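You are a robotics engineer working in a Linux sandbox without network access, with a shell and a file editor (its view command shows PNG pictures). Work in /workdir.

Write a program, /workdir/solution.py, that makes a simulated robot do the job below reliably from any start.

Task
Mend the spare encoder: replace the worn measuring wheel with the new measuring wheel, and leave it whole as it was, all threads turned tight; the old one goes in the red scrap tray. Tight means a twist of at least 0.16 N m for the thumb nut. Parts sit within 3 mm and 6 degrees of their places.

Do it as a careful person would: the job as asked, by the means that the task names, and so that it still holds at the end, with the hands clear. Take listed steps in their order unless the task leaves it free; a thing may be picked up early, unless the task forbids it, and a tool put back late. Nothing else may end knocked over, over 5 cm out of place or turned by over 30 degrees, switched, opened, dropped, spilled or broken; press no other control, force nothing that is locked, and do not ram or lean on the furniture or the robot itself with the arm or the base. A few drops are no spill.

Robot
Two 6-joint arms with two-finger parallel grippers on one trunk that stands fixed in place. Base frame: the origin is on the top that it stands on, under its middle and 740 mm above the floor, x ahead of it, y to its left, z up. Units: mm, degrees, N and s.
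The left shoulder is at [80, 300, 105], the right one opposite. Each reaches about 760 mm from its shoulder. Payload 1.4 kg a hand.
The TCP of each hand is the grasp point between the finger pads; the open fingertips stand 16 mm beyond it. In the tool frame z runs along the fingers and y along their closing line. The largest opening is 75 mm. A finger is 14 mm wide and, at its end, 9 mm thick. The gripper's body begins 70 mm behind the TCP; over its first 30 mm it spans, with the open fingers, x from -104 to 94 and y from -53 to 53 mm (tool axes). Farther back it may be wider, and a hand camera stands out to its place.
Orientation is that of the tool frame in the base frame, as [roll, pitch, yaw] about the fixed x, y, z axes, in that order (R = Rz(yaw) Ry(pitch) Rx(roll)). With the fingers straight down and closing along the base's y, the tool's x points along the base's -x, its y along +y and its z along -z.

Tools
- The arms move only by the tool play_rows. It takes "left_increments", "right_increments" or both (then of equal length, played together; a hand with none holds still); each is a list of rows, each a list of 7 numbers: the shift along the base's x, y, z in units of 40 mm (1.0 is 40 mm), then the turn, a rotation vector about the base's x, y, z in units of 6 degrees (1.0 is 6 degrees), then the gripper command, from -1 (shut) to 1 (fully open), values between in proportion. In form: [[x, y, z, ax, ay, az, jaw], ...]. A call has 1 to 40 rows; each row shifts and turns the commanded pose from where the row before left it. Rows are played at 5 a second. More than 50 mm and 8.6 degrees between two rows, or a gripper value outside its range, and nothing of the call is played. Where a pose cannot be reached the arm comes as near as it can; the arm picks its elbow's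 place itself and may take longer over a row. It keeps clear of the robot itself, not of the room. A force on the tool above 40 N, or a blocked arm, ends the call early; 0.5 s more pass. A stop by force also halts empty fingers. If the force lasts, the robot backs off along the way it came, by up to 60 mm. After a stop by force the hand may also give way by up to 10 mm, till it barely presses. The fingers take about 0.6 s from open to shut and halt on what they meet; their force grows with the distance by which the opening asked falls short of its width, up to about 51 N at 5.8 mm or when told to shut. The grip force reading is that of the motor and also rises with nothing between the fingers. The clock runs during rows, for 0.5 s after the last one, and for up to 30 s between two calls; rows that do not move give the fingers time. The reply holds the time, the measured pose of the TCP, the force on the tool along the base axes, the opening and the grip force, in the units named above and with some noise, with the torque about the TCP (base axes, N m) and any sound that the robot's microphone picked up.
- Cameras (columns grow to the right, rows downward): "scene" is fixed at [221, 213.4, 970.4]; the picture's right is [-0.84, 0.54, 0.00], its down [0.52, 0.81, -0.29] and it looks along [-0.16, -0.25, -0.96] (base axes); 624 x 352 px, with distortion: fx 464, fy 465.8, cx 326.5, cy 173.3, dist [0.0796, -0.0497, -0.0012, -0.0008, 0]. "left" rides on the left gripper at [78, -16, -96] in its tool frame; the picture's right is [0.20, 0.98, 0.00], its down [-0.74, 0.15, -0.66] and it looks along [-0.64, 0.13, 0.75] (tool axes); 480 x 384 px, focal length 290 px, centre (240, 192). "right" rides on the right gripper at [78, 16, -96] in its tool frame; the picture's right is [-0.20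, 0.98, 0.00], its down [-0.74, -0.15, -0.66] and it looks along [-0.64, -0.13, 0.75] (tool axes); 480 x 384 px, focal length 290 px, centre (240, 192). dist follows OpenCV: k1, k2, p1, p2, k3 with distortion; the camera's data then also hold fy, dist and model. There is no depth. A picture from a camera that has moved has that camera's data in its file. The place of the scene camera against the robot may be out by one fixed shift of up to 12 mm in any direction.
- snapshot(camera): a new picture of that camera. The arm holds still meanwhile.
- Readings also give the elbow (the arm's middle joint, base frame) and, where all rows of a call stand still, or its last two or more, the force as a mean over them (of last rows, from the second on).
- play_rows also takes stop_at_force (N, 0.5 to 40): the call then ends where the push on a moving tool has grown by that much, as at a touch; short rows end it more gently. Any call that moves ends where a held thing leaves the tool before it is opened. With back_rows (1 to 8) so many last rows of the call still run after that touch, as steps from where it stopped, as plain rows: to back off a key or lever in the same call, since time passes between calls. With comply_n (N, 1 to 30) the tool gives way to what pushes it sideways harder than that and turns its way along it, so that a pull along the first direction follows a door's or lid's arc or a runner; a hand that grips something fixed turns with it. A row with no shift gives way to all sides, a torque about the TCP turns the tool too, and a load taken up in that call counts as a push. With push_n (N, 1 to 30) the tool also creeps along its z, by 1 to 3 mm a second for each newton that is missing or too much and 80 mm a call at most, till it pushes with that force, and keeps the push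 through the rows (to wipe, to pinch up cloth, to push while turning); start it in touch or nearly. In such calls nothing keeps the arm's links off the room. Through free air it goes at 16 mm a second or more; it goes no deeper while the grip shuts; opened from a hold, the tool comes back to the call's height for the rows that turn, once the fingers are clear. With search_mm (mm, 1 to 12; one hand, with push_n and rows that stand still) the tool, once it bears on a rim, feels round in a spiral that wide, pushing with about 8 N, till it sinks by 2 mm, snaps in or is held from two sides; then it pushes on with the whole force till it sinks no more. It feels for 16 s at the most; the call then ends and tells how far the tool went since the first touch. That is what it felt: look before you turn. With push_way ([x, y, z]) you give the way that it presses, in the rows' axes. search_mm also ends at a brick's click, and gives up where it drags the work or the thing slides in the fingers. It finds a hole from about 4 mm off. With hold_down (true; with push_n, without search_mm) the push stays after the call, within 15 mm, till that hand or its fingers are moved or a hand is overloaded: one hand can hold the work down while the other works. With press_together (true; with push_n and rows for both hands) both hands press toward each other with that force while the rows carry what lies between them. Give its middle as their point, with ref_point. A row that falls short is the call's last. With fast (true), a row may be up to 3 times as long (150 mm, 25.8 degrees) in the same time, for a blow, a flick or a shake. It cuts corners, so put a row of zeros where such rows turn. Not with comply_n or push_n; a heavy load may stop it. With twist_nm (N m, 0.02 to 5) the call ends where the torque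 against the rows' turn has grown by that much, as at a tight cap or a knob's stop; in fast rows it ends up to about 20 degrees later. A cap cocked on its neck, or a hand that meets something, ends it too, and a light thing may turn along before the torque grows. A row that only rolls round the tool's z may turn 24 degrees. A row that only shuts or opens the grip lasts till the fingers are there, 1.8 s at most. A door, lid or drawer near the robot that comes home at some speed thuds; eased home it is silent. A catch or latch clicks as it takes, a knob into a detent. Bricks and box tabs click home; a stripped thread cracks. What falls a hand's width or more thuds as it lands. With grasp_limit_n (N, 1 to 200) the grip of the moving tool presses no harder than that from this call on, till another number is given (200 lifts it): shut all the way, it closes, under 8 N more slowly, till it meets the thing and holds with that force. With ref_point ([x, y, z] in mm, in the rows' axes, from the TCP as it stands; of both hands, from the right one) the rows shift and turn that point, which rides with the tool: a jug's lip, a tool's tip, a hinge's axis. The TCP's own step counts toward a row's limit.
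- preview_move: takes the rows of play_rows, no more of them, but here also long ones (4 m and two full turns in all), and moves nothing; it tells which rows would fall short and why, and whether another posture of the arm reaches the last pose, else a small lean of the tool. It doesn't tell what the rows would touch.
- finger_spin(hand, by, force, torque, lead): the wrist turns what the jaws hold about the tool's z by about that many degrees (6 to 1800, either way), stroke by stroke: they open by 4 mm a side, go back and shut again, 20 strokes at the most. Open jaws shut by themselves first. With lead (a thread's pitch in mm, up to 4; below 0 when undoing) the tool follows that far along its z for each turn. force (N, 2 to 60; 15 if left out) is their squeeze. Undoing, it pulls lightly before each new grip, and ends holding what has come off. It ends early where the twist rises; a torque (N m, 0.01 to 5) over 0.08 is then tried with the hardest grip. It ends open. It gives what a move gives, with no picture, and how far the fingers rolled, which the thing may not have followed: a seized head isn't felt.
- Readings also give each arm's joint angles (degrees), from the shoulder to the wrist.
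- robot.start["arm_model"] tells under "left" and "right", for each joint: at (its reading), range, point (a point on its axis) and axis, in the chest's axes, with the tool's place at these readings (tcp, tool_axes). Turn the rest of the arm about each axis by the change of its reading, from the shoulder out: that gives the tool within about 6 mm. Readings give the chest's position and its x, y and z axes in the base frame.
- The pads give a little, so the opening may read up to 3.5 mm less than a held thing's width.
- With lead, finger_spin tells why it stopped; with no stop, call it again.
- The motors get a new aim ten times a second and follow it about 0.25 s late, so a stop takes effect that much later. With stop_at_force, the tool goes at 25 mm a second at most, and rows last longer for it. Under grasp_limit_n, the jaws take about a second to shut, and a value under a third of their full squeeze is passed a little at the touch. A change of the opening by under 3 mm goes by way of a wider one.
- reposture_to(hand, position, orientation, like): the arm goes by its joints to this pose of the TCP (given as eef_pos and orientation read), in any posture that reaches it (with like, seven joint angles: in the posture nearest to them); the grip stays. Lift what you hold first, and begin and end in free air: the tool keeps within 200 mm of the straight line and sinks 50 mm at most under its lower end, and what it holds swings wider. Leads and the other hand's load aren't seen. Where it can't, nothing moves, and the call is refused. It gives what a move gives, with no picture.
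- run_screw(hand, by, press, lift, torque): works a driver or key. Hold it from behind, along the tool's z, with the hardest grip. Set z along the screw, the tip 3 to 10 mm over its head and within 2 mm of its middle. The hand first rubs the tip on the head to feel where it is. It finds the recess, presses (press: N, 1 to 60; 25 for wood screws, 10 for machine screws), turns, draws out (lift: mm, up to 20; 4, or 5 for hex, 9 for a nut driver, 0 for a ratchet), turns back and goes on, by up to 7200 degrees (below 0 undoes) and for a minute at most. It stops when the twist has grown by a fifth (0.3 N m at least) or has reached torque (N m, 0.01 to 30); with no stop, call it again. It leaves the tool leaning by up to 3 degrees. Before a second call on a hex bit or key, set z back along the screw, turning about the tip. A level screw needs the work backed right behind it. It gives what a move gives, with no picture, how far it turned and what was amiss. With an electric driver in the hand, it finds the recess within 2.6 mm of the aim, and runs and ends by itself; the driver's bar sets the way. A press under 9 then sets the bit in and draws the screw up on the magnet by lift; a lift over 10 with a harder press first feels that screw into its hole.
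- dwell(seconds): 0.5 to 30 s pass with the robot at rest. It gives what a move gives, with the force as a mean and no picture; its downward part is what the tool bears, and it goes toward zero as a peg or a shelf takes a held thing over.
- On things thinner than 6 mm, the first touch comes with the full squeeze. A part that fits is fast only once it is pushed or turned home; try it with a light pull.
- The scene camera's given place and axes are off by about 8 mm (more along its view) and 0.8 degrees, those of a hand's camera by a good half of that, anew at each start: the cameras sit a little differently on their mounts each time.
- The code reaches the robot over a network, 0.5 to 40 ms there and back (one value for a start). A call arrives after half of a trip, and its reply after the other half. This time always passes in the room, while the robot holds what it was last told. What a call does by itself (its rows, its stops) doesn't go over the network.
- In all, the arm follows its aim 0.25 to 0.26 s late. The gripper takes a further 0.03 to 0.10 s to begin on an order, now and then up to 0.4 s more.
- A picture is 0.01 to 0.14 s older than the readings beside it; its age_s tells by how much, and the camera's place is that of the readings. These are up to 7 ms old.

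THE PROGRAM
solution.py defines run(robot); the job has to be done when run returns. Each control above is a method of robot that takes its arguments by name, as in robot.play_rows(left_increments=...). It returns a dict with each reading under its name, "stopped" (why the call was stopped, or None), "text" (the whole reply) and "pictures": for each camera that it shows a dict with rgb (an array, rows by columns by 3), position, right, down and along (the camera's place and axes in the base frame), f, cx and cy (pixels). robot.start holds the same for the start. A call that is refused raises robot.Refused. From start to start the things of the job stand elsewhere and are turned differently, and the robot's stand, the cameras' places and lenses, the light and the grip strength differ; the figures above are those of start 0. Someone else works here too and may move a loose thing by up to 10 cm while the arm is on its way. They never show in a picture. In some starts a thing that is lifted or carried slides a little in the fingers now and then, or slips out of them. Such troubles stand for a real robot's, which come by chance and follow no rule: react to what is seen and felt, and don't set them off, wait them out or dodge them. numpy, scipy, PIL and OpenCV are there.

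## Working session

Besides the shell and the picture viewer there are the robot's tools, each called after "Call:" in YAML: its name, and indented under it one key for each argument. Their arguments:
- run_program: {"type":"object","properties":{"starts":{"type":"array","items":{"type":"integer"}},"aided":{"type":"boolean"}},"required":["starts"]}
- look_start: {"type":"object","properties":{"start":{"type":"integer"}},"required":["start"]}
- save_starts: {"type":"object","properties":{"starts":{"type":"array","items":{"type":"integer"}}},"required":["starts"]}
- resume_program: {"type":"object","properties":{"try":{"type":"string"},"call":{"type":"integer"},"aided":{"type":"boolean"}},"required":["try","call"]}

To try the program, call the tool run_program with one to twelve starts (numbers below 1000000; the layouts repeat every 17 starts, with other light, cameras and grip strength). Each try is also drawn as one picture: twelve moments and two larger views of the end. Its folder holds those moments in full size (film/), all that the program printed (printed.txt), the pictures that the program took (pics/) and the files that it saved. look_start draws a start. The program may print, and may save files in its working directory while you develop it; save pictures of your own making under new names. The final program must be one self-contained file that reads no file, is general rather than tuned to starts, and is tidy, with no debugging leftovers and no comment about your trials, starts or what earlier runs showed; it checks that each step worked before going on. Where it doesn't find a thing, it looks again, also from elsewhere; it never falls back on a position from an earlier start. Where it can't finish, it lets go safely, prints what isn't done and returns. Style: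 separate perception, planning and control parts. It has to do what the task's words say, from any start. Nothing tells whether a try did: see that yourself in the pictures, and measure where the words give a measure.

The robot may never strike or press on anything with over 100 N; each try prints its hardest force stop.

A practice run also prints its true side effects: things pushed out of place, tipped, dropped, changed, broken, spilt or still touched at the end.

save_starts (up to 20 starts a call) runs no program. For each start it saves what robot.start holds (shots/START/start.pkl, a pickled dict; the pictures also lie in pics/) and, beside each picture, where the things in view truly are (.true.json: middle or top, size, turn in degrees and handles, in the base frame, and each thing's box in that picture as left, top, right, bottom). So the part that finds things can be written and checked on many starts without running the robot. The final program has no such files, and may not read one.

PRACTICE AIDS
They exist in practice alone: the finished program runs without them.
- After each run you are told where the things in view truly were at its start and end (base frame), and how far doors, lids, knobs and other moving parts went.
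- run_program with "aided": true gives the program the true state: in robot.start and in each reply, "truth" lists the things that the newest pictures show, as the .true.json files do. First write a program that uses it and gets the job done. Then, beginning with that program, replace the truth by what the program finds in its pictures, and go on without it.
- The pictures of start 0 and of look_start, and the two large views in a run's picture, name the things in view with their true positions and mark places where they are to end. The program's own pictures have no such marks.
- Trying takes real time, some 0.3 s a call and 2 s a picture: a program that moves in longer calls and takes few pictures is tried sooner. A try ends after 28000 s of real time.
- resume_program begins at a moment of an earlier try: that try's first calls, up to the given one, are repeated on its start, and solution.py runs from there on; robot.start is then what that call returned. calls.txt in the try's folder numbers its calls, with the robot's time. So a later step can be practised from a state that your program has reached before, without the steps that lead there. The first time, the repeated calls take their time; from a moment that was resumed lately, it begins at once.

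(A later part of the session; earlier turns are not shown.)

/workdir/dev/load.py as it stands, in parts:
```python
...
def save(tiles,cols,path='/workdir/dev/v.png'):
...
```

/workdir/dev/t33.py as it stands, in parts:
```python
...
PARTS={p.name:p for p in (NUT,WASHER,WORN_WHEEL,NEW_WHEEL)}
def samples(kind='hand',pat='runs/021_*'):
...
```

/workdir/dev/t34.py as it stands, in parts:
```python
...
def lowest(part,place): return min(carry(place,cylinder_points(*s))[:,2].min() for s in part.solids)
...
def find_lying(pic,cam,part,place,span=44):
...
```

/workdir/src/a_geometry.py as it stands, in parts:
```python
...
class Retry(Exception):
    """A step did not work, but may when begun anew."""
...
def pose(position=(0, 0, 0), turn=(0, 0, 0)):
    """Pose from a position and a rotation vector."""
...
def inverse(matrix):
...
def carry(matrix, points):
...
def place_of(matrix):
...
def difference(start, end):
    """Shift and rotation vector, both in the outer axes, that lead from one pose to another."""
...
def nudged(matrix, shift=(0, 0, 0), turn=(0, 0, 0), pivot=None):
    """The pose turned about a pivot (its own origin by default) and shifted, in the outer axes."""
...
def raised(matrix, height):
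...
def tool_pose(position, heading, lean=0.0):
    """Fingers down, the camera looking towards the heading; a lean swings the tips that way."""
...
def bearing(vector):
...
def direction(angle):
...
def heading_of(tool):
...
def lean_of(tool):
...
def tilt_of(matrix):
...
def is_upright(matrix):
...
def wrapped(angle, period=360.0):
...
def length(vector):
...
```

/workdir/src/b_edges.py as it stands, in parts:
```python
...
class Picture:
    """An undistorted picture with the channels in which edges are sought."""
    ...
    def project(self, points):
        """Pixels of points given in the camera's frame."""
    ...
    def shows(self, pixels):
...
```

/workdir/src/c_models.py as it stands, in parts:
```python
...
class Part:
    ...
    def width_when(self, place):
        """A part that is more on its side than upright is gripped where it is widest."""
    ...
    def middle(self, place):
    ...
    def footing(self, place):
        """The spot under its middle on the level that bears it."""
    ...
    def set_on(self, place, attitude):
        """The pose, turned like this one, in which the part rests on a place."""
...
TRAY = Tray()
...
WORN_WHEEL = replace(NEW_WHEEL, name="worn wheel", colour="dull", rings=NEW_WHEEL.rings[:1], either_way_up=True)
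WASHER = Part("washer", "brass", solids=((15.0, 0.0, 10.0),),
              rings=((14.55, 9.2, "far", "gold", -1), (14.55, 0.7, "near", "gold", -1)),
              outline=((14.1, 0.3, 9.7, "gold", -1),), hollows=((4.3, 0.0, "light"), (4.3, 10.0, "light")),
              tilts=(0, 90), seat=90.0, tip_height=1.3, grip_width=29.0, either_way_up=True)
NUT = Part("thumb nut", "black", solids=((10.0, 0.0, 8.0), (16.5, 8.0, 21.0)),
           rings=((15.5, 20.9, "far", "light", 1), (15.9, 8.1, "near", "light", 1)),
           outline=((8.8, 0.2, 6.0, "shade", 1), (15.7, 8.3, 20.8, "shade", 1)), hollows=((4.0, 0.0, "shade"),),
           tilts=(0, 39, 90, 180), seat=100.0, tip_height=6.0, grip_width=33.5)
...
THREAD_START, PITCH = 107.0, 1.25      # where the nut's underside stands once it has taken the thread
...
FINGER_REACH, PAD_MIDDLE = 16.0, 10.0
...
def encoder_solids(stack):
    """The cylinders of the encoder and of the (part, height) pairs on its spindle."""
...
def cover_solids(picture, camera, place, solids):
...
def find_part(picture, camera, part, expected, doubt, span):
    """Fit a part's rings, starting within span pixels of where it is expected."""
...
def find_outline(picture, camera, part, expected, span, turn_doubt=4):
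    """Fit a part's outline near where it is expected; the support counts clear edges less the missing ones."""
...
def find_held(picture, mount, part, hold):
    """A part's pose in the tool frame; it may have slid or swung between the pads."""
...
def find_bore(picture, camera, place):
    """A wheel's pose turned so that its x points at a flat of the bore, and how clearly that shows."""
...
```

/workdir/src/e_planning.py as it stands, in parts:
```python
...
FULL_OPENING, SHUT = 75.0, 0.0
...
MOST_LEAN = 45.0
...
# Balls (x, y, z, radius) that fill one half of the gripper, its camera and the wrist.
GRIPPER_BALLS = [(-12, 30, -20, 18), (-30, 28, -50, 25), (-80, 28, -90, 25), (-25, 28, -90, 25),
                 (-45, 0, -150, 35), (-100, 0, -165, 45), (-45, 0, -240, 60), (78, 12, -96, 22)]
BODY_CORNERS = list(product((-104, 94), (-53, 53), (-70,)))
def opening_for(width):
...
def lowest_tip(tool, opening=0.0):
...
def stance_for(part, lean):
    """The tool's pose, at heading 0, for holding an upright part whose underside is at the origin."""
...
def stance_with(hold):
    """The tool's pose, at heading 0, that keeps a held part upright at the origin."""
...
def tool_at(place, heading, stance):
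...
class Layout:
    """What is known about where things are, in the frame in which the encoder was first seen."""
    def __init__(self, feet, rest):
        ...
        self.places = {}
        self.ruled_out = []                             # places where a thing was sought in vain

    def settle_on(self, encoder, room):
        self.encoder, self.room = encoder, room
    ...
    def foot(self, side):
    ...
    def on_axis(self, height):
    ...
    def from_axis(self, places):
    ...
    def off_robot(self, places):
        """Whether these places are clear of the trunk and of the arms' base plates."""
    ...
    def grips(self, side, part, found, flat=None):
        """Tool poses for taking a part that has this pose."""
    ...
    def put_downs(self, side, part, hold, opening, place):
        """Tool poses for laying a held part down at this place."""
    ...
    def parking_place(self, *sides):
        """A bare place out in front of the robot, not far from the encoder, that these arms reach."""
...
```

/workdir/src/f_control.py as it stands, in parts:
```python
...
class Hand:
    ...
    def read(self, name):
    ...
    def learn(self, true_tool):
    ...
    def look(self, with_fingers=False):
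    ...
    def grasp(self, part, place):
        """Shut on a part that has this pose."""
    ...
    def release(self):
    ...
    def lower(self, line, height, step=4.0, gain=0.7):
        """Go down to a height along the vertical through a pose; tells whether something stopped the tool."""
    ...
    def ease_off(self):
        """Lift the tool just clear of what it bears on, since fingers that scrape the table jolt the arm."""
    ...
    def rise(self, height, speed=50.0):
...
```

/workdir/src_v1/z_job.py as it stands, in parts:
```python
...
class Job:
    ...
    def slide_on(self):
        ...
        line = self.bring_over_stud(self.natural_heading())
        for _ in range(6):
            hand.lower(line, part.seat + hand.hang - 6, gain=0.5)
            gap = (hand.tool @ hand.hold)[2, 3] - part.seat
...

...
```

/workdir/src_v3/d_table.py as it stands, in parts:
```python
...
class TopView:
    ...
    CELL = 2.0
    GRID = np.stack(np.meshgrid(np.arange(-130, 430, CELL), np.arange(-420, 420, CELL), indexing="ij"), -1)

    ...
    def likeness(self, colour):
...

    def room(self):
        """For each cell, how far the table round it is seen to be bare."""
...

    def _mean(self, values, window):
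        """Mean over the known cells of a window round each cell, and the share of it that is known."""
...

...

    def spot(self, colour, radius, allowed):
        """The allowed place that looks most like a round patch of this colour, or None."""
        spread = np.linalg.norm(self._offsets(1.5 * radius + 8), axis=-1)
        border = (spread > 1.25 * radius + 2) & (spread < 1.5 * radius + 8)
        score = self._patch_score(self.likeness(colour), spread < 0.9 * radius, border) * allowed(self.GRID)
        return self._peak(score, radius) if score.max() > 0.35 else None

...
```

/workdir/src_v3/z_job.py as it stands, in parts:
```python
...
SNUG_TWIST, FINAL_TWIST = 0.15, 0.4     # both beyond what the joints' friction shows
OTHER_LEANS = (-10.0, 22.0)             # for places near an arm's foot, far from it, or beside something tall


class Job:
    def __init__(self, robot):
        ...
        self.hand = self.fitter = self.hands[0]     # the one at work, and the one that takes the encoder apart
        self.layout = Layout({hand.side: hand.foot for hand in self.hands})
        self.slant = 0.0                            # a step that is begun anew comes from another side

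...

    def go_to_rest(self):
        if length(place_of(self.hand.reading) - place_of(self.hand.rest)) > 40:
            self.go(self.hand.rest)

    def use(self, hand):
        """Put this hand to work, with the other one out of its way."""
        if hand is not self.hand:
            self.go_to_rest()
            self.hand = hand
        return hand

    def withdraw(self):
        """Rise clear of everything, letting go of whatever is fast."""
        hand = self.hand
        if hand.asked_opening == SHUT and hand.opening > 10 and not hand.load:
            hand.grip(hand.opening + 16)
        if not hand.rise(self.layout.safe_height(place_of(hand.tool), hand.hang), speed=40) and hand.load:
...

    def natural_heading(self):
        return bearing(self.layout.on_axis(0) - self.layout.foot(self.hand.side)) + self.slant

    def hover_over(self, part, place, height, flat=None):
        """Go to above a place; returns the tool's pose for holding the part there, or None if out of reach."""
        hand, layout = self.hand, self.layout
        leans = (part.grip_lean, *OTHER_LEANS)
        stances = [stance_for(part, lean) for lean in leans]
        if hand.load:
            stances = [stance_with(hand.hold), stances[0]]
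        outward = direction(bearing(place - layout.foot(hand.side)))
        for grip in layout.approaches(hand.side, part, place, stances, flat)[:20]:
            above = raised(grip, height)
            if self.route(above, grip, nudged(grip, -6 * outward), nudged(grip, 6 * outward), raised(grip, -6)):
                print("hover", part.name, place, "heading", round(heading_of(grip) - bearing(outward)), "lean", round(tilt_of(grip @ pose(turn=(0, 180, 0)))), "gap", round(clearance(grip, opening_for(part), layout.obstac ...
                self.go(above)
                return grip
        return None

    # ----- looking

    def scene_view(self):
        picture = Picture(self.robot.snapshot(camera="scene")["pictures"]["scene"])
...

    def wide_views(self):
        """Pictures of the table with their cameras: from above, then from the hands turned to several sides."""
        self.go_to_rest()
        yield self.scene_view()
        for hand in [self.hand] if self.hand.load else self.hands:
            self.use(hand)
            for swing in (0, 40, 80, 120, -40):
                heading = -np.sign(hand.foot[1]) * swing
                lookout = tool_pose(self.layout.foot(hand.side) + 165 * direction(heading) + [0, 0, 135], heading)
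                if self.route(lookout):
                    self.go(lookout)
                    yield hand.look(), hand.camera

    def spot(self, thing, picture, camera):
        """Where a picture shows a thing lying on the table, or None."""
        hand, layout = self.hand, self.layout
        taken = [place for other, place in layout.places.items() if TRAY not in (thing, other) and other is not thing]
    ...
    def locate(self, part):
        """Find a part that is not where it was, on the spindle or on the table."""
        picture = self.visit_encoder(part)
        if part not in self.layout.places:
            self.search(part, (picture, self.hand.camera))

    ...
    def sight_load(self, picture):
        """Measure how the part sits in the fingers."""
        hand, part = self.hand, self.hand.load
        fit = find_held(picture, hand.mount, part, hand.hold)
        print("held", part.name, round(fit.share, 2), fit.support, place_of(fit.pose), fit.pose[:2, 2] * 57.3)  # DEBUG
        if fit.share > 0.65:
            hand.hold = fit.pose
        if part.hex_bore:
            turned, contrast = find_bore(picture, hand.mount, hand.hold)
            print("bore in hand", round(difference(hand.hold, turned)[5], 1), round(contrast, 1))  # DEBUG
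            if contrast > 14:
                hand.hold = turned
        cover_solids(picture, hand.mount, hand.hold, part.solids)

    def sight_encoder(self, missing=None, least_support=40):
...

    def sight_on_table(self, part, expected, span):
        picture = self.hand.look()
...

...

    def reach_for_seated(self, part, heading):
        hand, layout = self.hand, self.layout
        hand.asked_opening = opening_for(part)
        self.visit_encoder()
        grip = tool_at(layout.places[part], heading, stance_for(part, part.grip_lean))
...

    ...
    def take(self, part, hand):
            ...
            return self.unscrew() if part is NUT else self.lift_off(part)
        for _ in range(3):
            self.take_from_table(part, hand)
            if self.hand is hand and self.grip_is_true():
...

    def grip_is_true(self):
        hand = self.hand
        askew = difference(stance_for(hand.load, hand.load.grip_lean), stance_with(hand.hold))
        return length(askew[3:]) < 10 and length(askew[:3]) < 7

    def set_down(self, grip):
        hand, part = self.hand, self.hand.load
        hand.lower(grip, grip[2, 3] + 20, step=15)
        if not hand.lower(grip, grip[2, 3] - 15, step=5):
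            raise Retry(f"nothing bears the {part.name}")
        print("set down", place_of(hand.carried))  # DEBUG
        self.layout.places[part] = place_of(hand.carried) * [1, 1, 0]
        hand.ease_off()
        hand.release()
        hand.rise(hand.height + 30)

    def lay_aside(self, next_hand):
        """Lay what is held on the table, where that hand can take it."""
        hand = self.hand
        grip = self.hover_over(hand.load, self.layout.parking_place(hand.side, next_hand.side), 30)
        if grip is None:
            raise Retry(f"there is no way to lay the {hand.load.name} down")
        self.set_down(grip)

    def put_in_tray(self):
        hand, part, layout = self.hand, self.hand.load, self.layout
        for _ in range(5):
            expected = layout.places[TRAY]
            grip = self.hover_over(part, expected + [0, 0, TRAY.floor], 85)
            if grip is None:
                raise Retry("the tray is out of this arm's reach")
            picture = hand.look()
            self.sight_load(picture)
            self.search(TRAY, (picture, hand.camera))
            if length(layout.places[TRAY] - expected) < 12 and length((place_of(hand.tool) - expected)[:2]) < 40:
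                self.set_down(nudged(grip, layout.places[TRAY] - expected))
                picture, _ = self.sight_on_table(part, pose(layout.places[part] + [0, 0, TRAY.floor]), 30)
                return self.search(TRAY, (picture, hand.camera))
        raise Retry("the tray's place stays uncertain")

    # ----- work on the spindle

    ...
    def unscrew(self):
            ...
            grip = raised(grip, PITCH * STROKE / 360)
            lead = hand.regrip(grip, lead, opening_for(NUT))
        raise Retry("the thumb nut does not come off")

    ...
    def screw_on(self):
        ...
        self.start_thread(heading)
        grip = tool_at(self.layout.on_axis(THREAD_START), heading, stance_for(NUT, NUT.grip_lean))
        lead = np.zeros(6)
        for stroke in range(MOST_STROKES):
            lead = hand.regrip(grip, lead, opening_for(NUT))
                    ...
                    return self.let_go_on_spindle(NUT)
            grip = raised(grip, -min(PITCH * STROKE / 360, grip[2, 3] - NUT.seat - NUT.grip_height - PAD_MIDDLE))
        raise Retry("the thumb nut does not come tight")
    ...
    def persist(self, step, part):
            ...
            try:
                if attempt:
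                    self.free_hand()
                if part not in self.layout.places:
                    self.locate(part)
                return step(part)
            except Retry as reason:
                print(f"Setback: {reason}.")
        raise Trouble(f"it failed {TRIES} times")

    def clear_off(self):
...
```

```bash
cd /workdir && grep -n "Setback\|## spot\|## hover\|## table\|Stopped" runs/019_start104/trace.txt | cut -c1-200 | head -50; tail -32 runs/019_start104/trace.txt | cut -c1-330
```

```text
5:## spot scrap tray [ 228.3 -127.7    0. ]
6:## spot new wheel [168.4 154.4   0. ]
138:## hover thumb nut [244.  74.   0.] heading 0 lean 0 gap 40
173:## hover washer [300.   6.   0.] heading 0 lean 1 gap 40
217:## hover worn wheel [ 228.3 -127.7    4. ] heading 0 lean 8 gap 58
223:## spot scrap tray [ 223.5 -118.     0. ]
247:## table worn wheel [ 221.7 -121.4    1. ] [-0.2  0.2] 1.0 48
248:## spot scrap tray [ 232.  -118.7    0. ]
252:## hover new wheel [168.4 154.4   0. ] heading -45 lean 8 gap 36
256:## table new wheel [168.4 154.4   0. ] [0. 0.] 0.0 0
257:## spot new wheel None
258:## Setback: the new wheel is not where it was.
264:## spot new wheel [  61.6 -236.4    0. ]
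547:## Setback: what looks like the new wheel lies out of reach.
553:## spot new wheel [ -81.5 -165.7    0. ]
643:## hover new wheel [ -81.5 -165.7    0. ] heading -30 lean 22 gap 36
649:## table new wheel [ -93.4 -183.6   -1.4] [ 0.1 -0.4] 0.09 3
650:## spot new wheel None
651:## Setback: the new wheel is not where it was.
659:## Setback: the right arm did not get through (no way found).
667:## Setback: the right arm did not get through (no way found).
675:## Setback: the right arm did not get through (no way found).
683:## Setback: the right arm did not get through (no way found).
691:## Setback: the right arm did not get through (no way found).
692:## Stopped: it failed 8 times.  Not done: fit the new wheel; refit the washer; tighten the thumb nut
603 reaches<<genexpr><route<go<visit_encoder<locate< right hand would fall short: row 2, 3, 4, 5, 6, 7, 8, 9, 10, 11, 12, 13, 14 (row 2: the arm would meet the robot's body; short by 10.0 mm and 3.0 degrees; another posture of the arm reaches the last p
604 reaches<<genexpr><route<go<visit_encoder<locate< right hand would fall short: row 6, 7, 8, 9, 10, 11, 12, 13, 14 (row 6: the arm would meet the robot's body; short by 4.0 mm and 0.0 degrees; another posture of the arm reaches the last pose)
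## Setback: the right arm did not get through (no way found).
605 reaches<<genexpr><route<go<visit_encoder<locate< right hand would fall short: row 4, 5, 6, 7, 8, 9, 10, 11, 12, 13 (row 4: the arm would meet the robot's body; short by 20.0 mm and 3.0 degrees; another posture of the arm reaches the last pose)
606 reaches<<genexpr><route<go<visit_encoder<locate< right hand would fall short: row 2, 3, 4, 5, 6, 7, 8, 9, 10, 11, 12, 13, 14 (row 2: the arm would meet the robot's body; short by 10.0 mm and 3.0 degrees; another posture of the arm reaches the last p
607 reaches<<genexpr><route<go<visit_encoder<locate< right hand would fall short: row 6, 7, 8, 9, 10, 11, 12, 13, 14 (row 6: the arm would meet the robot's body; short by 5.0 mm and 0.0 degrees; another posture of the arm reaches the last pose)
608 reaches<<genexpr><route<go<visit_encoder<locate< right hand would fall short: row 4, 5, 6, 7, 8, 9, 10, 11, 12, 13 (row 4: the arm would meet the robot's body; short by 20.0 mm and 3.0 degrees; another posture of the arm reaches the last pose)
609 reaches<<genexpr><route<go<visit_encoder<locate< right hand would fall short: row 4, 5, 6, 7, 8, 9, 10, 11, 12, 13 (row 4: the arm would meet the robot's body; short by 20.0 mm and 4.0 degrees; another posture of the arm reaches the last pose)
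610 reaches<<genexpr><route<go<visit_encoder<locate< right hand would fall short: row 2, 3, 4, 5, 6, 7, 8, 9, 10, 11, 12, 13, 14 (row 2: the arm would meet the robot's body; short by 10.0 mm and 3.0 degrees; another posture of the arm reaches the last p
611 reaches<<genexpr><route<go<visit_encoder<locate< right hand would fall short: row 6, 7, 8, 9, 10, 11, 12, 13, 14 (row 6: the arm would meet the robot's body; short by 6.0 mm and 1.0 degrees; another posture of the arm reaches the last pose)
## Setback: the right arm did not get through (no way found).
612 reaches<<genexpr><route<go<visit_encoder<locate< right hand would fall short: row 4, 5, 6, 7, 8, 9, 10, 11, 12, 13 (row 4: the arm would meet the robot's body; short by 20.0 mm and 2.0 degrees; another posture of the arm reaches the last pose)
613 reaches<<genexpr><route<go<visit_encoder<locate< right hand would fall short: row 2, 3, 4, 5, 6, 7, 8, 9, 10, 11, 12, 13, 14 (row 2: the arm would meet the robot's body; short by 11.0 mm and 2.0 degrees; another posture of the arm reaches the last p
614 reaches<<genexpr><route<go<visit_encoder<locate< right hand would fall short: row 6, 7, 8, 9, 10, 11, 12, 13, 14 (row 6: the arm would meet the robot's body; short by 5.0 mm and 0.0 degrees; another posture of the arm reaches the last pose)
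615 reaches<<genexpr><route<go<visit_encoder<locate< right hand would fall short: row 4, 5, 6, 7, 8, 9, 10, 11, 12, 13, 14 (row 4: the arm would meet the robot's body; short by 20.0 mm and 2.0 degrees; another posture of the arm reaches the last pose)
616 reaches<<genexpr><route<go<visit_encoder<locate< right hand would fall short: row 4, 5, 6, 7, 8, 9, 10, 11, 12, 13 (row 4: the arm would meet the robot's body; short by 20.0 mm and 4.0 degrees; another posture of the arm reaches the last pose)
617 reaches<<genexpr><route<go<visit_encoder<locate< right hand would fall short: row 2, 3, 4, 5, 6, 7, 8, 9, 10, 11, 12, 13, 14 (row 2: the arm would meet the robot's body; short by 10.0 mm and 3.0 degrees; another posture of the arm reaches the last p
618 reaches<<genexpr><route<go<visit_encoder<locate< right hand would fall short: row 6, 7, 8, 9, 10, 11, 12, 13, 14 (row 6: the arm would meet the robot's body; short by 6.0 mm and 0.0 degrees; another posture of the arm reaches the last pose)
## Setback: the right arm did not get through (no way found).
619 reaches<<genexpr><route<go<visit_encoder<locate< right hand would fall short: row 4, 5, 6, 7, 8, 9, 10, 11, 12, 13 (row 4: the arm would meet the robot's body; short by 20.0 mm and 1.0 degrees; another posture of the arm reaches the last pose)
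620 reaches<<genexpr><route<go<visit_encoder<locate< right hand would fall short: row 2, 3, 4, 5, 6, 7, 8, 9, 10, 11, 12, 13, 14 (row 2: the arm would meet the robot's body; short by 9.0 mm and 2.0 degrees; another posture of the arm reaches the last po
621 reaches<<genexpr><route<go<visit_encoder<locate< right hand would fall short: row 6, 7, 8, 9, 10, 11, 12, 13, 14 (row 6: the arm would meet the robot's body; short by 5.0 mm and 0.0 degrees; another posture of the arm reaches the last pose)
622 reaches<<genexpr><route<go<visit_encoder<locate< right hand would fall short: row 4, 5, 6, 7, 8, 9, 10, 11, 12, 13, 14 (row 4: the arm would meet the robot's body; short by 21.0 mm and 1.0 degrees; another posture of the arm reaches the last pose)
623 reaches<<genexpr><route<go<visit_encoder<locate< right hand would fall short: row 4, 5, 6, 7, 8, 9, 10, 11, 12, 13 (row 4: the arm would meet the robot's body; short by 20.0 mm and 4.0 degrees; another posture of the arm reaches the last pose)
624 reaches<<genexpr><route<go<visit_encoder<locate< right hand would fall short: row 2, 3, 4, 5, 6, 7, 8, 9, 10, 11, 12, 13, 14 (row 2: the arm would meet the robot's body; short by 10.0 mm and 3.0 degrees; another posture of the arm reaches the last p
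625 reaches<<genexpr><route<go<visit_encoder<locate< right hand would fall short: row 6, 7, 8, 9, 10, 11, 12, 13, 14 (row 6: the arm would meet the robot's body; short by 4.0 mm and 0.0 degrees; another posture of the arm reaches the last pose)
## Setback: the right arm did not get through (no way found).
## Stopped: it failed 8 times.  Not done: fit the new wheel; refit the washer; tighten the thumb nut
626 reaches<<genexpr><route<go<go_to_rest<clear_off right hand would fall short: row 3, 4, 5, 6, 7, 8, 9, 10, 11, 12, 13, 14, 15, 16, 17, 18, 19 (row 3: the arm would meet the robot's body; short by 21.0 mm and 5.0 degrees; another posture of the arm r
627 reaches<<genexpr><route<go<go_to_rest<clear_off every row is in reach
628 travel<go<go_to_rest<clear_off t364.2 r d[ 385.5 -126.8   45.9  -17.4   11.6  -96.2] p[315.8, -278.0, 126.6] o[179.3, -2.6, -175.6] F[-3.8, 0.0, -2.4] Mz-0.04 w39.8 g0.1 
## real time 707
```

```bash
cd /workdir && python3 - <<'EOF'
def sub(path, old, new, count=1):
    s=open(path).read(); assert s.count(old)>=1, (path, old[:60]); 
    if count==1: assert s.count(old)==1, (path, old[:60], s.count(old))
    open(path,'w').write(s.replace(old,new))
def cut(path, a, b, new):
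    s=open(path).read(); i=s.index(a); k=s.index(b,i); open(path,'w').write(s[:i]+new+s[k:])
Z='src/z_job.py'; E='src/e_planning.py'; D='src/d_table.py'
sub(E,'''GRIPPER_BALLS = [(-12, 30, -20, 18), (-30, 28, -50, 25), (-80, 28, -90, 25), (-25, 28, -90, 25),
''','''GRIPPER_BALLS = [(-12, 30, -20, 18), (-30, 28, -50, 25), (-80, 28, -90, 25), (-52, 0, -90, 25), (-25, 28, -90, 25),
''')
sub(E,'''        self.ruled_out = []                             # places where a thing was sought in vain
''','''        self.ruled_out = []                             # places where a thing was sought in vain
        self.tumbled = set()                            # parts that may not be upright
''')
sub(Z,"OTHER_LEANS = (-10.0, 22.0)             # for places near an arm's foot, far from it, or beside something tall\n","")
sub(Z,"Layout({hand.side: hand.foot for hand in self.hands})","Layout({hand.side: hand.foot for hand in self.hands}, self.hand.rest)")
cut(Z,"    def go_to_rest(self):","    def withdraw(self):",'''    def go_to_rest(self):
        rest = nudged(self.hand.rest, self.layout.origin)
        if length(place_of(self.hand.tool) - place_of(rest)) > 30:
            self.go(rest)

    def use(self, hand):
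        """Put this hand to work, with the other one out of its way."""
        if hand is not self.hand:
            self.go_to_rest()
            self.hand = hand
            if not hand.error.any():
                hand.learn(nudged(hand.reading, self.layout.origin))
        return hand

''')
sub(Z,"hand.grip(hand.opening + 16)","hand.grip(opening_for(hand.opening))")
cut(Z,"    def natural_heading(self):","    # ----- looking",'''    def natural_heading(self):
        return self.layout.outward(self.hand.side, self.layout.on_axis(0)) + self.slant

    def hover(self, tools, height):
        """Go to above the first of these poses that the arm can work at, and return it, or None."""
        for tool in tools[:40]:
            above, outward = raised(tool, height), direction(self.layout.outward(self.hand.side, place_of(tool)))
            if self.route(above, tool, nudged(tool, -6 * outward), nudged(tool, 6 * outward), raised(tool, -6)):
                print("hover", self.hand.side, place_of(tool), "heading", round(wrapped(heading_of(tool) - bearing(outward))), "lean", round(lean_of(tool)), "rank", [t is tool for t in tools].index(True))  # DEBUG
                self.go(above)
                return tool
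        return None

    def hover_with_load(self, place, height):
        """Go to above a place; returns the tool's pose for laying the load down there."""
        hand = self.hand
        tool = self.hover(self.layout.put_downs(hand.side, hand.load, hand.hold, opening_for(hand.opening), place), height)
        if tool is None:
            raise Retry(f"the {hand.side} arm finds no way to lay the {hand.load.name} down")
        return tool

''')
cut(Z,"    def wide_views(self):","    def spot(self",'''    def wide_views(self):
        """Pictures of the table with their cameras, from above and from the hands, as these turn to several sides."""
        self.go_to_rest()
        yield self.scene_view()
        for hand in [self.hand] if self.hand.load else self.hands:
            self.use(hand)
            yield hand.look(), hand.camera
            for swing in (0, 40, 80, 120):
                heading = -np.sign(hand.foot[1]) * swing
                lookout = tool_pose(self.layout.foot(hand.side) + 165 * direction(heading) + [0, 0, 135], heading)
                if self.route(lookout):
                    self.go(lookout)
                    yield hand.look(), hand.camera
                    yield self.scene_view()

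''')
sub(Z,'''        picture = self.visit_encoder(part)
        if part not in self.layout.places:''','''        self.use(self.fitter)
        picture = self.visit_encoder(part)
        if part not in self.layout.places:''')
sub(Z,'''        hand, part = self.hand, self.hand.load
        fit = find_held(picture, hand.mount, part, hand.hold)
        print("held", part.name, round(fit.share, 2), fit.support, place_of(fit.pose), fit.pose[:2, 2] * 57.3)  # DEBUG
        if fit.share > 0.65:
            hand.hold = fit.pose
        if part.hex_bore:
            turned, contrast = find_bore(picture, hand.mount, hand.hold)
            print("bore in hand", round(difference(hand.hold, turned)[5], 1), round(contrast, 1))  # DEBUG
            if contrast > 14:
                hand.hold = turned
''','''        hand, part = self.hand, self.hand.load
        if abs(lean_of(stance_with(hand.hold))) < MOST_LEAN:
            fit = find_held(picture, hand.mount, part, hand.hold)
            print("held", part.name, round(fit.share, 2), fit.support, place_of(fit.pose), fit.pose[:2, 2] * 57.3)  # DEBUG
            if fit.share > 0.65:
                hand.hold = fit.pose
            if part.hex_bore:
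                turned, contrast = find_bore(picture, hand.mount, hand.hold)
                print("bore in hand", round(difference(hand.hold, turned)[5], 1), round(contrast, 1))  # DEBUG
                if contrast > 14:
                    hand.hold = turned
''')
cut(Z,"    def sight_on_table(self","    def reach_for_seated(self",'''    def give_up_place(self, part, picture):
        """A part is not where it was thought to be; the picture may show it elsewhere."""
        self.layout.ruled_out.append(self.layout.places.pop(part))
        place = self.spot(part, picture, self.hand.camera)
        if place is not None:
            self.layout.places[part] = place
        raise Retry(f"the {part.name} is not where it was")

    def sight_on_table(self, part, expected, span):
        """Measure the pose of a loose part within span pixels of where it is expected."""
        picture, camera = self.hand.look(), self.hand.camera
        if is_upright(expected):
            fit, least_share = find_part(picture, camera, part, expected, (10, 10, 4, 1.5, 1.5), span), 0.6
        else:
            cover_solids(picture, camera, self.layout.encoder, encoder_solids(self.layout.stack))
            fit, least_share = find_outline(picture, camera, part, expected, span + 10), 0.42
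        print("table", part.name, part.footing(fit.pose), round(tilt_of(fit.pose)), round(bearing(fit.pose[:3, 2])), round(fit.share, 2), round(fit.support))  # DEBUG
        if fit.share < least_share:
            self.give_up_place(part, picture)
        self.layout.ruled_out.clear()
        self.layout.places[part] = part.footing(fit.pose)
        return picture, pose(place_of(fit.pose)) if is_upright(expected) else fit.pose

    def study(self, part):
        """Look from two sides at a part that may lie any way up; returns its pose, or None if it is out of reach."""
        hand, layout, views = self.hand, self.layout, []
        hand.asked_opening = FULL_OPENING
        for _ in range(4):
            place = layout.places[part]
            tools = [tool for tool in layout.grips(hand.side, part, pose(place))
                     if not views or abs(wrapped(heading_of(tool) - heading_of(hand.tool))) > 40]
            if len(views) == 2 or self.hover(tools, 2 * part.radius + 25) is None:
                break
            picture = hand.look()
            seen = self.spot(part, picture, hand.camera)
            if seen is not None and not views:
                layout.places[part] = seen
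            if length(layout.places[part] - place) < 25:
                views.append((picture, hand.camera))
        if not views:
            return None
        found = find_lying(views, part, layout.places[part])
        if found is None:
            self.give_up_place(part, views[-1][0])
        return pose(place_of(found)) if is_upright(found) else found

    # ----- taking and putting

    def lower_round(self, part, grip, floor=-np.inf):
        """Bring the open fingers down round a part; by feel, if they must come close to what it lies on."""
        hand = self.hand
        hand.lower(grip, grip[2, 3] - 3.5 * (lowest_tip(grip) < floor + 3), step=6)
        miss = difference(hand.tool, grip)
        print("miss", miss, round(hand.surplus, 1))  # DEBUG
        hand.ease_off()
        if length(miss[:2]) > 4 or miss[2] < -4:
            raise Retry(f"the fingers did not get down to the {part.name}")

    def hover_to_take(self, part, found, height, flat=None):
        self.hand.asked_opening = opening_for(part.width_when(found))
        return self.hover(self.layout.grips(self.hand.side, part, found, flat), height)

    def take_from_table(self, part, wanted):
        layout = self.layout
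        for hand in self.hands_for(layout.places[part], wanted):
            self.use(hand)
            expected = self.study(part) if part in layout.tumbled else pose(layout.places[part])
            grip = None if expected is None else self.hover_to_take(part, expected, 50)
            if grip is not None:
                break
        else:
            layout.ruled_out.append(layout.places.pop(part))
            raise Retry(f"what looks like the {part.name} lies out of reach")
        picture, found = self.sight_on_table(part, expected, 50)
        flat = bearing(find_bore(picture, hand.camera, found)[0][:3, 0]) if part.hex_bore and is_upright(found) else None
        better = self.hover_to_take(part, found, 40, flat)
        grip = nudged(grip, part.middle(found) - part.middle(expected)) if better is None else better
        hand.lower(grip, grip[2, 3] + 17, step=12)
        shift = part.middle(self.sight_on_table(part, found, 14)[1]) - part.middle(found)
        grip, found = nudged(grip, shift), nudged(found, shift)
        self.lower_round(part, grip, part.lowest(found))
        del layout.places[part]
        hand.grasp(part, found @ pose(turn=(0, 0, bearing(hand.tool[:3, 1] @ found[:3, :3]))))
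        hand.rise(grip[2, 3] + 20)
        self.sight_load(hand.look())

''')
sub(Z,"        hand.asked_opening = opening_for(part)\n        self.visit_encoder()","        hand.asked_opening = opening_for(part.grip_width)\n        self.visit_encoder()")
sub(Z,"opening_for(NUT)","opening_for(NUT.grip_width)",0)
sub(Z,"        for _ in range(3):\n            self.take_from_table","        for _ in range(6):\n            self.take_from_table")
cut(Z,"    def grip_is_true(self):","    # ----- work on the spindle",'''    def grip_is_true(self):
        hand, stance = self.hand, stance_with(self.hand.hold)
        if hand.load is WORN_WHEEL:
            return abs(wrapped(lean_of(stance), 180)) < 25
        askew = difference(stance_for(hand.load, hand.load.grip_lean), stance)
        return length(askew[3:]) < 10 and length(askew[:3]) < 7

    def set_down(self, tool):
        """Lower the load at this pose of the tool until it is borne, and let go; returns the load's pose."""
        hand, part, layout = self.hand, self.hand.load, self.layout
        hand.lower(tool, tool[2, 3] + 20, step=15)
        if not hand.lower(tool, tool[2, 3] - 15, step=5):
            raise Retry(f"nothing bears the {part.name}")
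        laid = hand.carried
        print("set down", part.footing(laid), round(tilt_of(laid)))  # DEBUG
        layout.places[part] = part.footing(laid) * [1, 1, 0]
        layout.tumbled = layout.tumbled | {part} if tilt_of(laid) > 15 else layout.tumbled - {part}
        hand.ease_off()
        hand.release()
        hand.rise(hand.height + 30)
        return laid

    def lay_aside(self, next_hand):
        """Lay what is held on the table, where that hand can take it."""
        self.set_down(self.hover_with_load(self.layout.parking_place(self.hand.side, next_hand.side), 30))

    def put_in_tray(self):
        hand, part, layout = self.hand, self.hand.load, self.layout
        for _ in range(5):
            expected = layout.places[TRAY]
            tool = self.hover_with_load(expected + [0, 0, TRAY.floor], 85)
            picture = hand.look()
            self.sight_load(picture)
            self.search(TRAY, (picture, hand.camera))
            if length(layout.places[TRAY] - expected) < 12 and length((place_of(hand.tool) - expected)[:2]) < 40:
                way_up = pose(turn=(180 * (tilt_of(self.set_down(nudged(tool, layout.places[TRAY] - expected))) > 90), 0, 0))
                picture, _ = self.sight_on_table(part, part.set_on(layout.places[part] + [0, 0, TRAY.floor], way_up), 30)
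                return self.search(TRAY, (picture, hand.camera))
        raise Retry("the tray's place stays uncertain")

''')
sub(Z,"grip[2, 3] - NUT.seat - NUT.grip_height - PAD_MIDDLE))","grip[2, 3] - NUT.seat - stance[2, 3]))")
sub(Z,'''        grip = tool_at(self.layout.on_axis(THREAD_START), heading, stance_for(NUT, NUT.grip_lean))
        lead = np.zeros(6)
''','''        stance = stance_for(NUT, NUT.grip_lean)
        grip, lead = tool_at(self.layout.on_axis(THREAD_START), heading, stance), np.zeros(6)
''')
sub(Z,'''                if attempt:
                    self.free_hand()
''','''                if attempt:
                    self.free_hand()
                if attempt > 2:
                    self.go_to_rest()
''')
sub(Z,'''                print(f"Setback: {reason}.")
''','''                print(f"Setback: {reason}.")
                self.layout.tumbled.add(part)
''')
# search
sub(D,"np.arange(-130, 430, CELL)","np.arange(-90, 500, CELL)")
cut(D,"    def room(self):","    def _mean(",'''    def table_coloured(self, least_light, tint):
        return self.known & (self.light > least_light) & (np.abs(self.blueness) < tint) & (np.abs(self.redness) < tint + 0.02)

    def room(self):
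        """For each cell, how far the table round it is seen to be bare."""
        bare = cv2.medianBlur(np.pad(self.table_coloured(0.6, 0.08).astype(np.uint8), 3), 5)
        return cv2.distanceTransform(bare, cv2.DIST_L2, 5)[3:-3, 3:-3] * self.CELL

''')
sub(D,'''        """The allowed place that looks most like a round patch of this colour, or None."""''','''        """The allowed place that looks most like a round patch of this colour on the table, or None."""''')
sub(D,'''        score = self._patch_score(self.likeness(colour), spread < 0.9 * radius, border) * allowed(self.GRID)
''','''        ground = self.table_coloured(0.35, 0.08) | (self.likeness("red") + self.likeness("blue") > 0.5)
        grounded = np.clip((np.prod(self._mean(ground, border), axis=0) - 0.15) / 0.2, 0, 1)
        score = self._patch_score(self.likeness(colour), spread < 0.9 * radius, border) * grounded * allowed(self.GRID)
''')
EOF
dev/build.sh; cat dev/t11.py; cat dev/t34.py | head -30
```

```text
1791 solution.py
exec(open('/workdir/dev/load.py').read())
import json,time
tiles=[]
for i in range(37):
    s=pickle.load(open(f'/workdir/shots/{i}/start.pkl','rb'))
    t=json.load(open(glob.glob(f'/workdir/shots/{i}/pics/*scene*.true.json')[0])); t=t['things'] if isinstance(t,dict) else t
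    T={x['name'][:3]:np.array(x.get('centre',x.get('top'))) for x in t}
    pic=Picture(s['pictures']['scene']); cam=pic.stated_pose; t0=time.time()
    v=TopView(pic,cam,10); E=v.plate()
    if E is None: print(i,'no plate'); E=pose((130,30,0))
    off=place_of(E)-[130,30,0]
    cover_solids(pic,cam,E,[(70,0,10),(40,10,78),(20,78,121)])
    ok=lambda g:(np.linalg.norm(g,axis=-1)>70)&(np.hypot(g[...,0]-60,np.maximum(235-np.abs(g[...,1]),0))>36)
    v2=TopView(pic,cam,12); w=v2.spot('steel',31,ok); r=TopView(pic,cam,20).spot('red',TRAY_RADIUS,ok)
    print(i,off[:2],round(bearing(E[:3,0]),1),'wheel',None if w is None else (w-off-T['new'])[:2],'tray',None if r is None else (r-off-T['scr'])[:2],round(time.time()-t0,2))
    if i in (0,3,5,9,13,16,21,30,33): 
        tiles.append((np.dstack([v2.likeness('red')+v2.likeness('brass'),v2.likeness('steel')+v2.likeness('brass'),v.likeness('blue')+.6*(v.room()>45)]).clip(0,1)*255*(.4+.6*v2.known[...,None])).astype(np.uint8))
save(tiles,3)
__name__='x'; exec(open('/workdir/dev/t33.py').read())
import time
SHAPES={'thumb nut':([(9.5,0.3,7,'shade',1),(16.2,8.8,20.5,'shade',1)],[(4.3,0,-1,'shade',1)]),
        'washer':([(14.7,0.7,9.3,'gold',-1)],[(4.3,0,-1,'light',1),(4.3,10,1,'light',1)]),
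        'worn wheel':([(30.6,0.3,11.7,'light',0),(11.8,12,23.7,'light',0)],[(26.4,11.9,1,'light',1),(6.3,24,1,'light',1),(6.3,0,-1,'light',1)])}
SHAPES['new wheel']=SHAPES['worn wheel']
def any_way_model(part):
    outl,marks=SHAPES[part.name]
    def model(eye):
        edges=[e for c in outl for e in outline_edges(eye,*c)]
        edges+=[ring_edge(eye,r,h,'all',ch,s,int(1.5*r)+10) for r,h,f,ch,s in marks if (eye[2]-h)*f>0.25*length(eye)]
        return unhidden(edges,eye,part.solids)
    return model
def lowest(part,place): return min(carry(place,cylinder_points(*s))[:,2].min() for s in part.solids)
def resting(part,place,tilt,towards):
    p=pose(place,tilt*direction(towards+90))@pose((0,0,-part.height/2))
    return raised(p,place[2]-lowest(part,p))
def find_lying(pic,cam,part,place,span=44):
    model=any_way_model(part); res=[]
    atts=[(0,0),(180,0)]+[(t,a) for t in (30,60,90,120,150) for a in range(0,360,30 if t==90 else 45)]
    starts=[]
    for t,a in atts:
        if part is WASHER and (t>90 or (t==90 and a>=180)): continue
        e=resting(part,place,t,a); mid=carry(e,(0,0,part.height/2))
        s=swing_onto_edges(pic,cam,model,e,span,2.0)
        m2=carry(s,(0,0,part.height/2)); eye=place_of(cam); m2=eye+(m2-eye)*(mid[2]-eye[2])/(m2[2]-eye[2])
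        e=nudged(e,m2-mid)
        f=fit_model(pic,cam,model,e,(10,10,5,15,15,15),(8,5,3,2),e,m2)
        ag=agreement(pic,cam,model,f.pose,1.2)
        low=lowest(part,f.pose)-place[2]
```

```bash
cd /workdir && cat > dev/t40.py <<'EOF'
__name__='x'; exec(open('/workdir/dev/t33.py').read())
import json,time
feet={'left':np.array([60.,300,0]),'right':np.array([60.,-300,0])}
def mk(encoder,origin):
    lay=Layout(feet,tool_pose((304,296,127),0)); lay.encoder=encoder; lay.origin=origin; return lay
def spot(lay,thing,pic,cam,taken):
    def allowed(c): return np.all([lay.off_robot(c),lay.from_axis(c)>40,*(np.linalg.norm(c-p[:2],axis=-1)>20 for p in taken)],axis=0)
    v=TopView(pic,cam,thing.height/2); sc=[]
    pk=v._peak; v._peak=lambda s,r:(sc.append(s.max()),pk(s,r))[1]
    p=v.spot(thing.colour,thing.radius,allowed)
    return p,(round(float(sc[0]),2) if sc else 0)
KEY={'thumb nut':'thumb','washer':'clamp','worn wheel':'worn','new wheel':'new'}
for d in samples('scene'):
    pic=Picture(d['data']); pic.covered=d['covered'].copy(); cam=pic.stated_pose; lay=mk(d['encoder'],d['origin']); off=place_of(d['encoder'])-[130,30,0]
    part=PARTS[d['part']]
    others=[np.array(x['centre'])+off for x in d['all'] if 'centre' in x and not x['name'].startswith(KEY[part.name]) and any(x['name'].startswith(k) for k in KEY.values())]
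    n={'new wheel':3,'thumb nut':2,'washer':1,'worn wheel':0}[part.name]
    cover_solids(pic,cam,d['encoder'],encoder_solids([(p,p.seat) for p in (WORN_WHEEL,WASHER,NUT)[:n]]))
    p,s=spot(lay,part,pic,cam,others)
    px=pic.project(carry(inverse(cam),d['c']))
    print(d['run'],part.name,d['truth']['tilt'],d['c'],'vis',bool(pic.shows(px)),None if p is None else (p-d['c'])[:2],s)
EOF
python3 dev/t40.py
```

```text
200 thumb nut 180 [290.6  18.2  11. ] vis True [1.15 0.05] 0.98
200 washer 85 [482.6 373.2  14. ] vis False None 0
200 worn wheel 22 [317.6  13.2  23. ] vis True [-263.6  -224.87] 0.79
201 thumb nut 39 [262.  92.  13.] vis True [0.77 3.23] 1.0
201 washer 180 [330. -13.   5.] vis False [-5.78  2.56] 0.43
201 worn wheel 12 [356. -31.  18.] vis False [-292.29  263.29] 0.41
202 new wheel 0 [259. 149.  12.] vis True [0. 0.] 0.89
202 thumb nut 180 [348. -37.  11.] vis True [3. 0.] 0.97
202 washer 158 [176.  39.  10.] vis True [1.83 1.33] 0.96
202 worn wheel 15 [324.  -9.  20.] vis True [ 6.55 -0.93] 0.56
203 new wheel 0 [338. 133.  12.] vis True [-3.6 -3. ] 0.96
203 thumb nut 90 [272.  84.  17.] vis True [ 1.43 -3.71] 0.87
203 washer 0 [303. -72.   5.] vis True [-2.82  1.27] 1.0
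203 worn wheel 180 [291. 148.  12.] vis True [-228.     68.67] 0.74
204 thumb nut 180 [226.2  33.4  11. ] vis True [0.8 0.6] 0.94
204 washer 0 [220.2  55.4   5. ] vis True [-0.6  0.6] 1.0
204 worn wheel 0 [346.2 -38.6  12. ] vis True [1.8 4.6] 0.95
205 thumb nut 90 [333.  27.  17.] vis True [4.  2.6] 0.83
205 washer 180 [460. 235.   5.] vis True [-3.27  0.82] 0.99
205 worn wheel 180 [307. -55.  12.] vis True [0.14 1.76] 0.77
206 new wheel 0 [323. 130.  12.] vis True [0. 0.] 0.95
206 thumb nut 180 [308.  75.  11.] vis True [2. 2.] 0.94
206 washer 180 [345. -90.   5.] vis True [ 0.75 -0.25] 1.0
206 worn wheel 180 [375.  96.  12.] vis True [-309.  -298.8] 0.73
207 new wheel 0 [477.  74.  12.] vis True [3. 1.] 0.9
207 thumb nut 180 [329.  15.  11.] vis True [ 1.77 -0.23] 0.99
207 worn wheel 0 [328.  14.  33.] vis True [20.  -0.5] 0.66
208 new wheel 0 [344.33 102.67  12.  ] vis True [-5.33 -2.67] 0.93
208 thumb nut 180 [128.33 196.67  11.  ] vis True [ 3.17 -2.67] 0.98
208 washer 90 [356.33 210.67  14.  ] vis False [-1.33 -8.67] 0.73
209 thumb nut 0 [225. 107.  11.] vis True [-0.5   0.17] 1.0
209 washer 90 [357. 110.  14.] vis True [0.43 3.71] 0.55
209 worn wheel 14 [ 92. 231.  20.] vis False [ 149.33 -136.  ] 0.48
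210 new wheel 0 [290. 179.  12.] vis True [-0.73  0.82] 0.95
210 thumb nut 90 [280. -48.  17.] vis True [ 4.  -0.4] 0.79
210 washer 0 [265. 257.   5.] vis False None 0
210 worn wheel 0 [341.  42.  12.] vis True [2.16 1.02] 0.95
211 thumb nut 0 [201.  10.  11.] vis True [0. 1.] 0.9
211 washer 180 [142. -44.   5.] vis True [2.  0.4] 1.0
211 worn wheel 180 [372. -66.  12.] vis True [ 3.62 -3.9 ] 0.75
```

```bash
cd /workdir && cat > dev/t41.py <<'EOF'
__name__='x'; exec(open('/workdir/dev/t33.py').read())
tiles=[]
for d in samples('scene'):
    if d['part']!='worn wheel' or d['run'] not in ('200','203','206','209'): continue
    pic=Picture(d['data']); pic.covered=d['covered'].copy(); cam=pic.stated_pose
    v=TopView(pic,cam,12); 
    pts=carry(inverse(cam),np.dstack([v.GRID,np.full(v.GRID.shape[:2],0)])); px=pic.project(pts).astype(np.float32)
    rgb=cv2.remap(pic.rgb,px[...,0],px[...,1],cv2.INTER_LINEAR)*(.5+.5*v.known[...,None])
    lay=Layout({'left':np.array([60.,300,0]),'right':np.array([60.,-300,0])},tool_pose((304,296,127),0)); lay.origin=d['origin']
    ok=lay.off_robot(v.GRID).astype(np.uint8); rgb[cv2.morphologyEx(ok,cv2.MORPH_GRADIENT,np.ones((2,2)))>0]=(0,255,0)
    print(d['origin'],place_of(d['encoder'])-[130,30,0])
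    tiles+= [rgb.clip(0,255).astype(np.uint8),(np.dstack([v.likeness('dull'),v.likeness('steel'),v.table_coloured(.35,.08)*.6])*255*v.known[...,None]).astype(np.uint8)]
tiles=[cv2.resize(t,None,fx=1.3,fy=1.3) for t in tiles]
save(tiles,2)
EOF
python3 dev/t41.py
```

```text
[-19.16 -10.68  -0.  ] [-10.4   3.2   0. ]
[ 7.08 18.61 -0.  ] [1. 8. 0.]
[-8.9  -1.31  0.  ] [1. 9. 0.]
[-8.8  35.79 -0.  ] [-17.  26.   0.]
```

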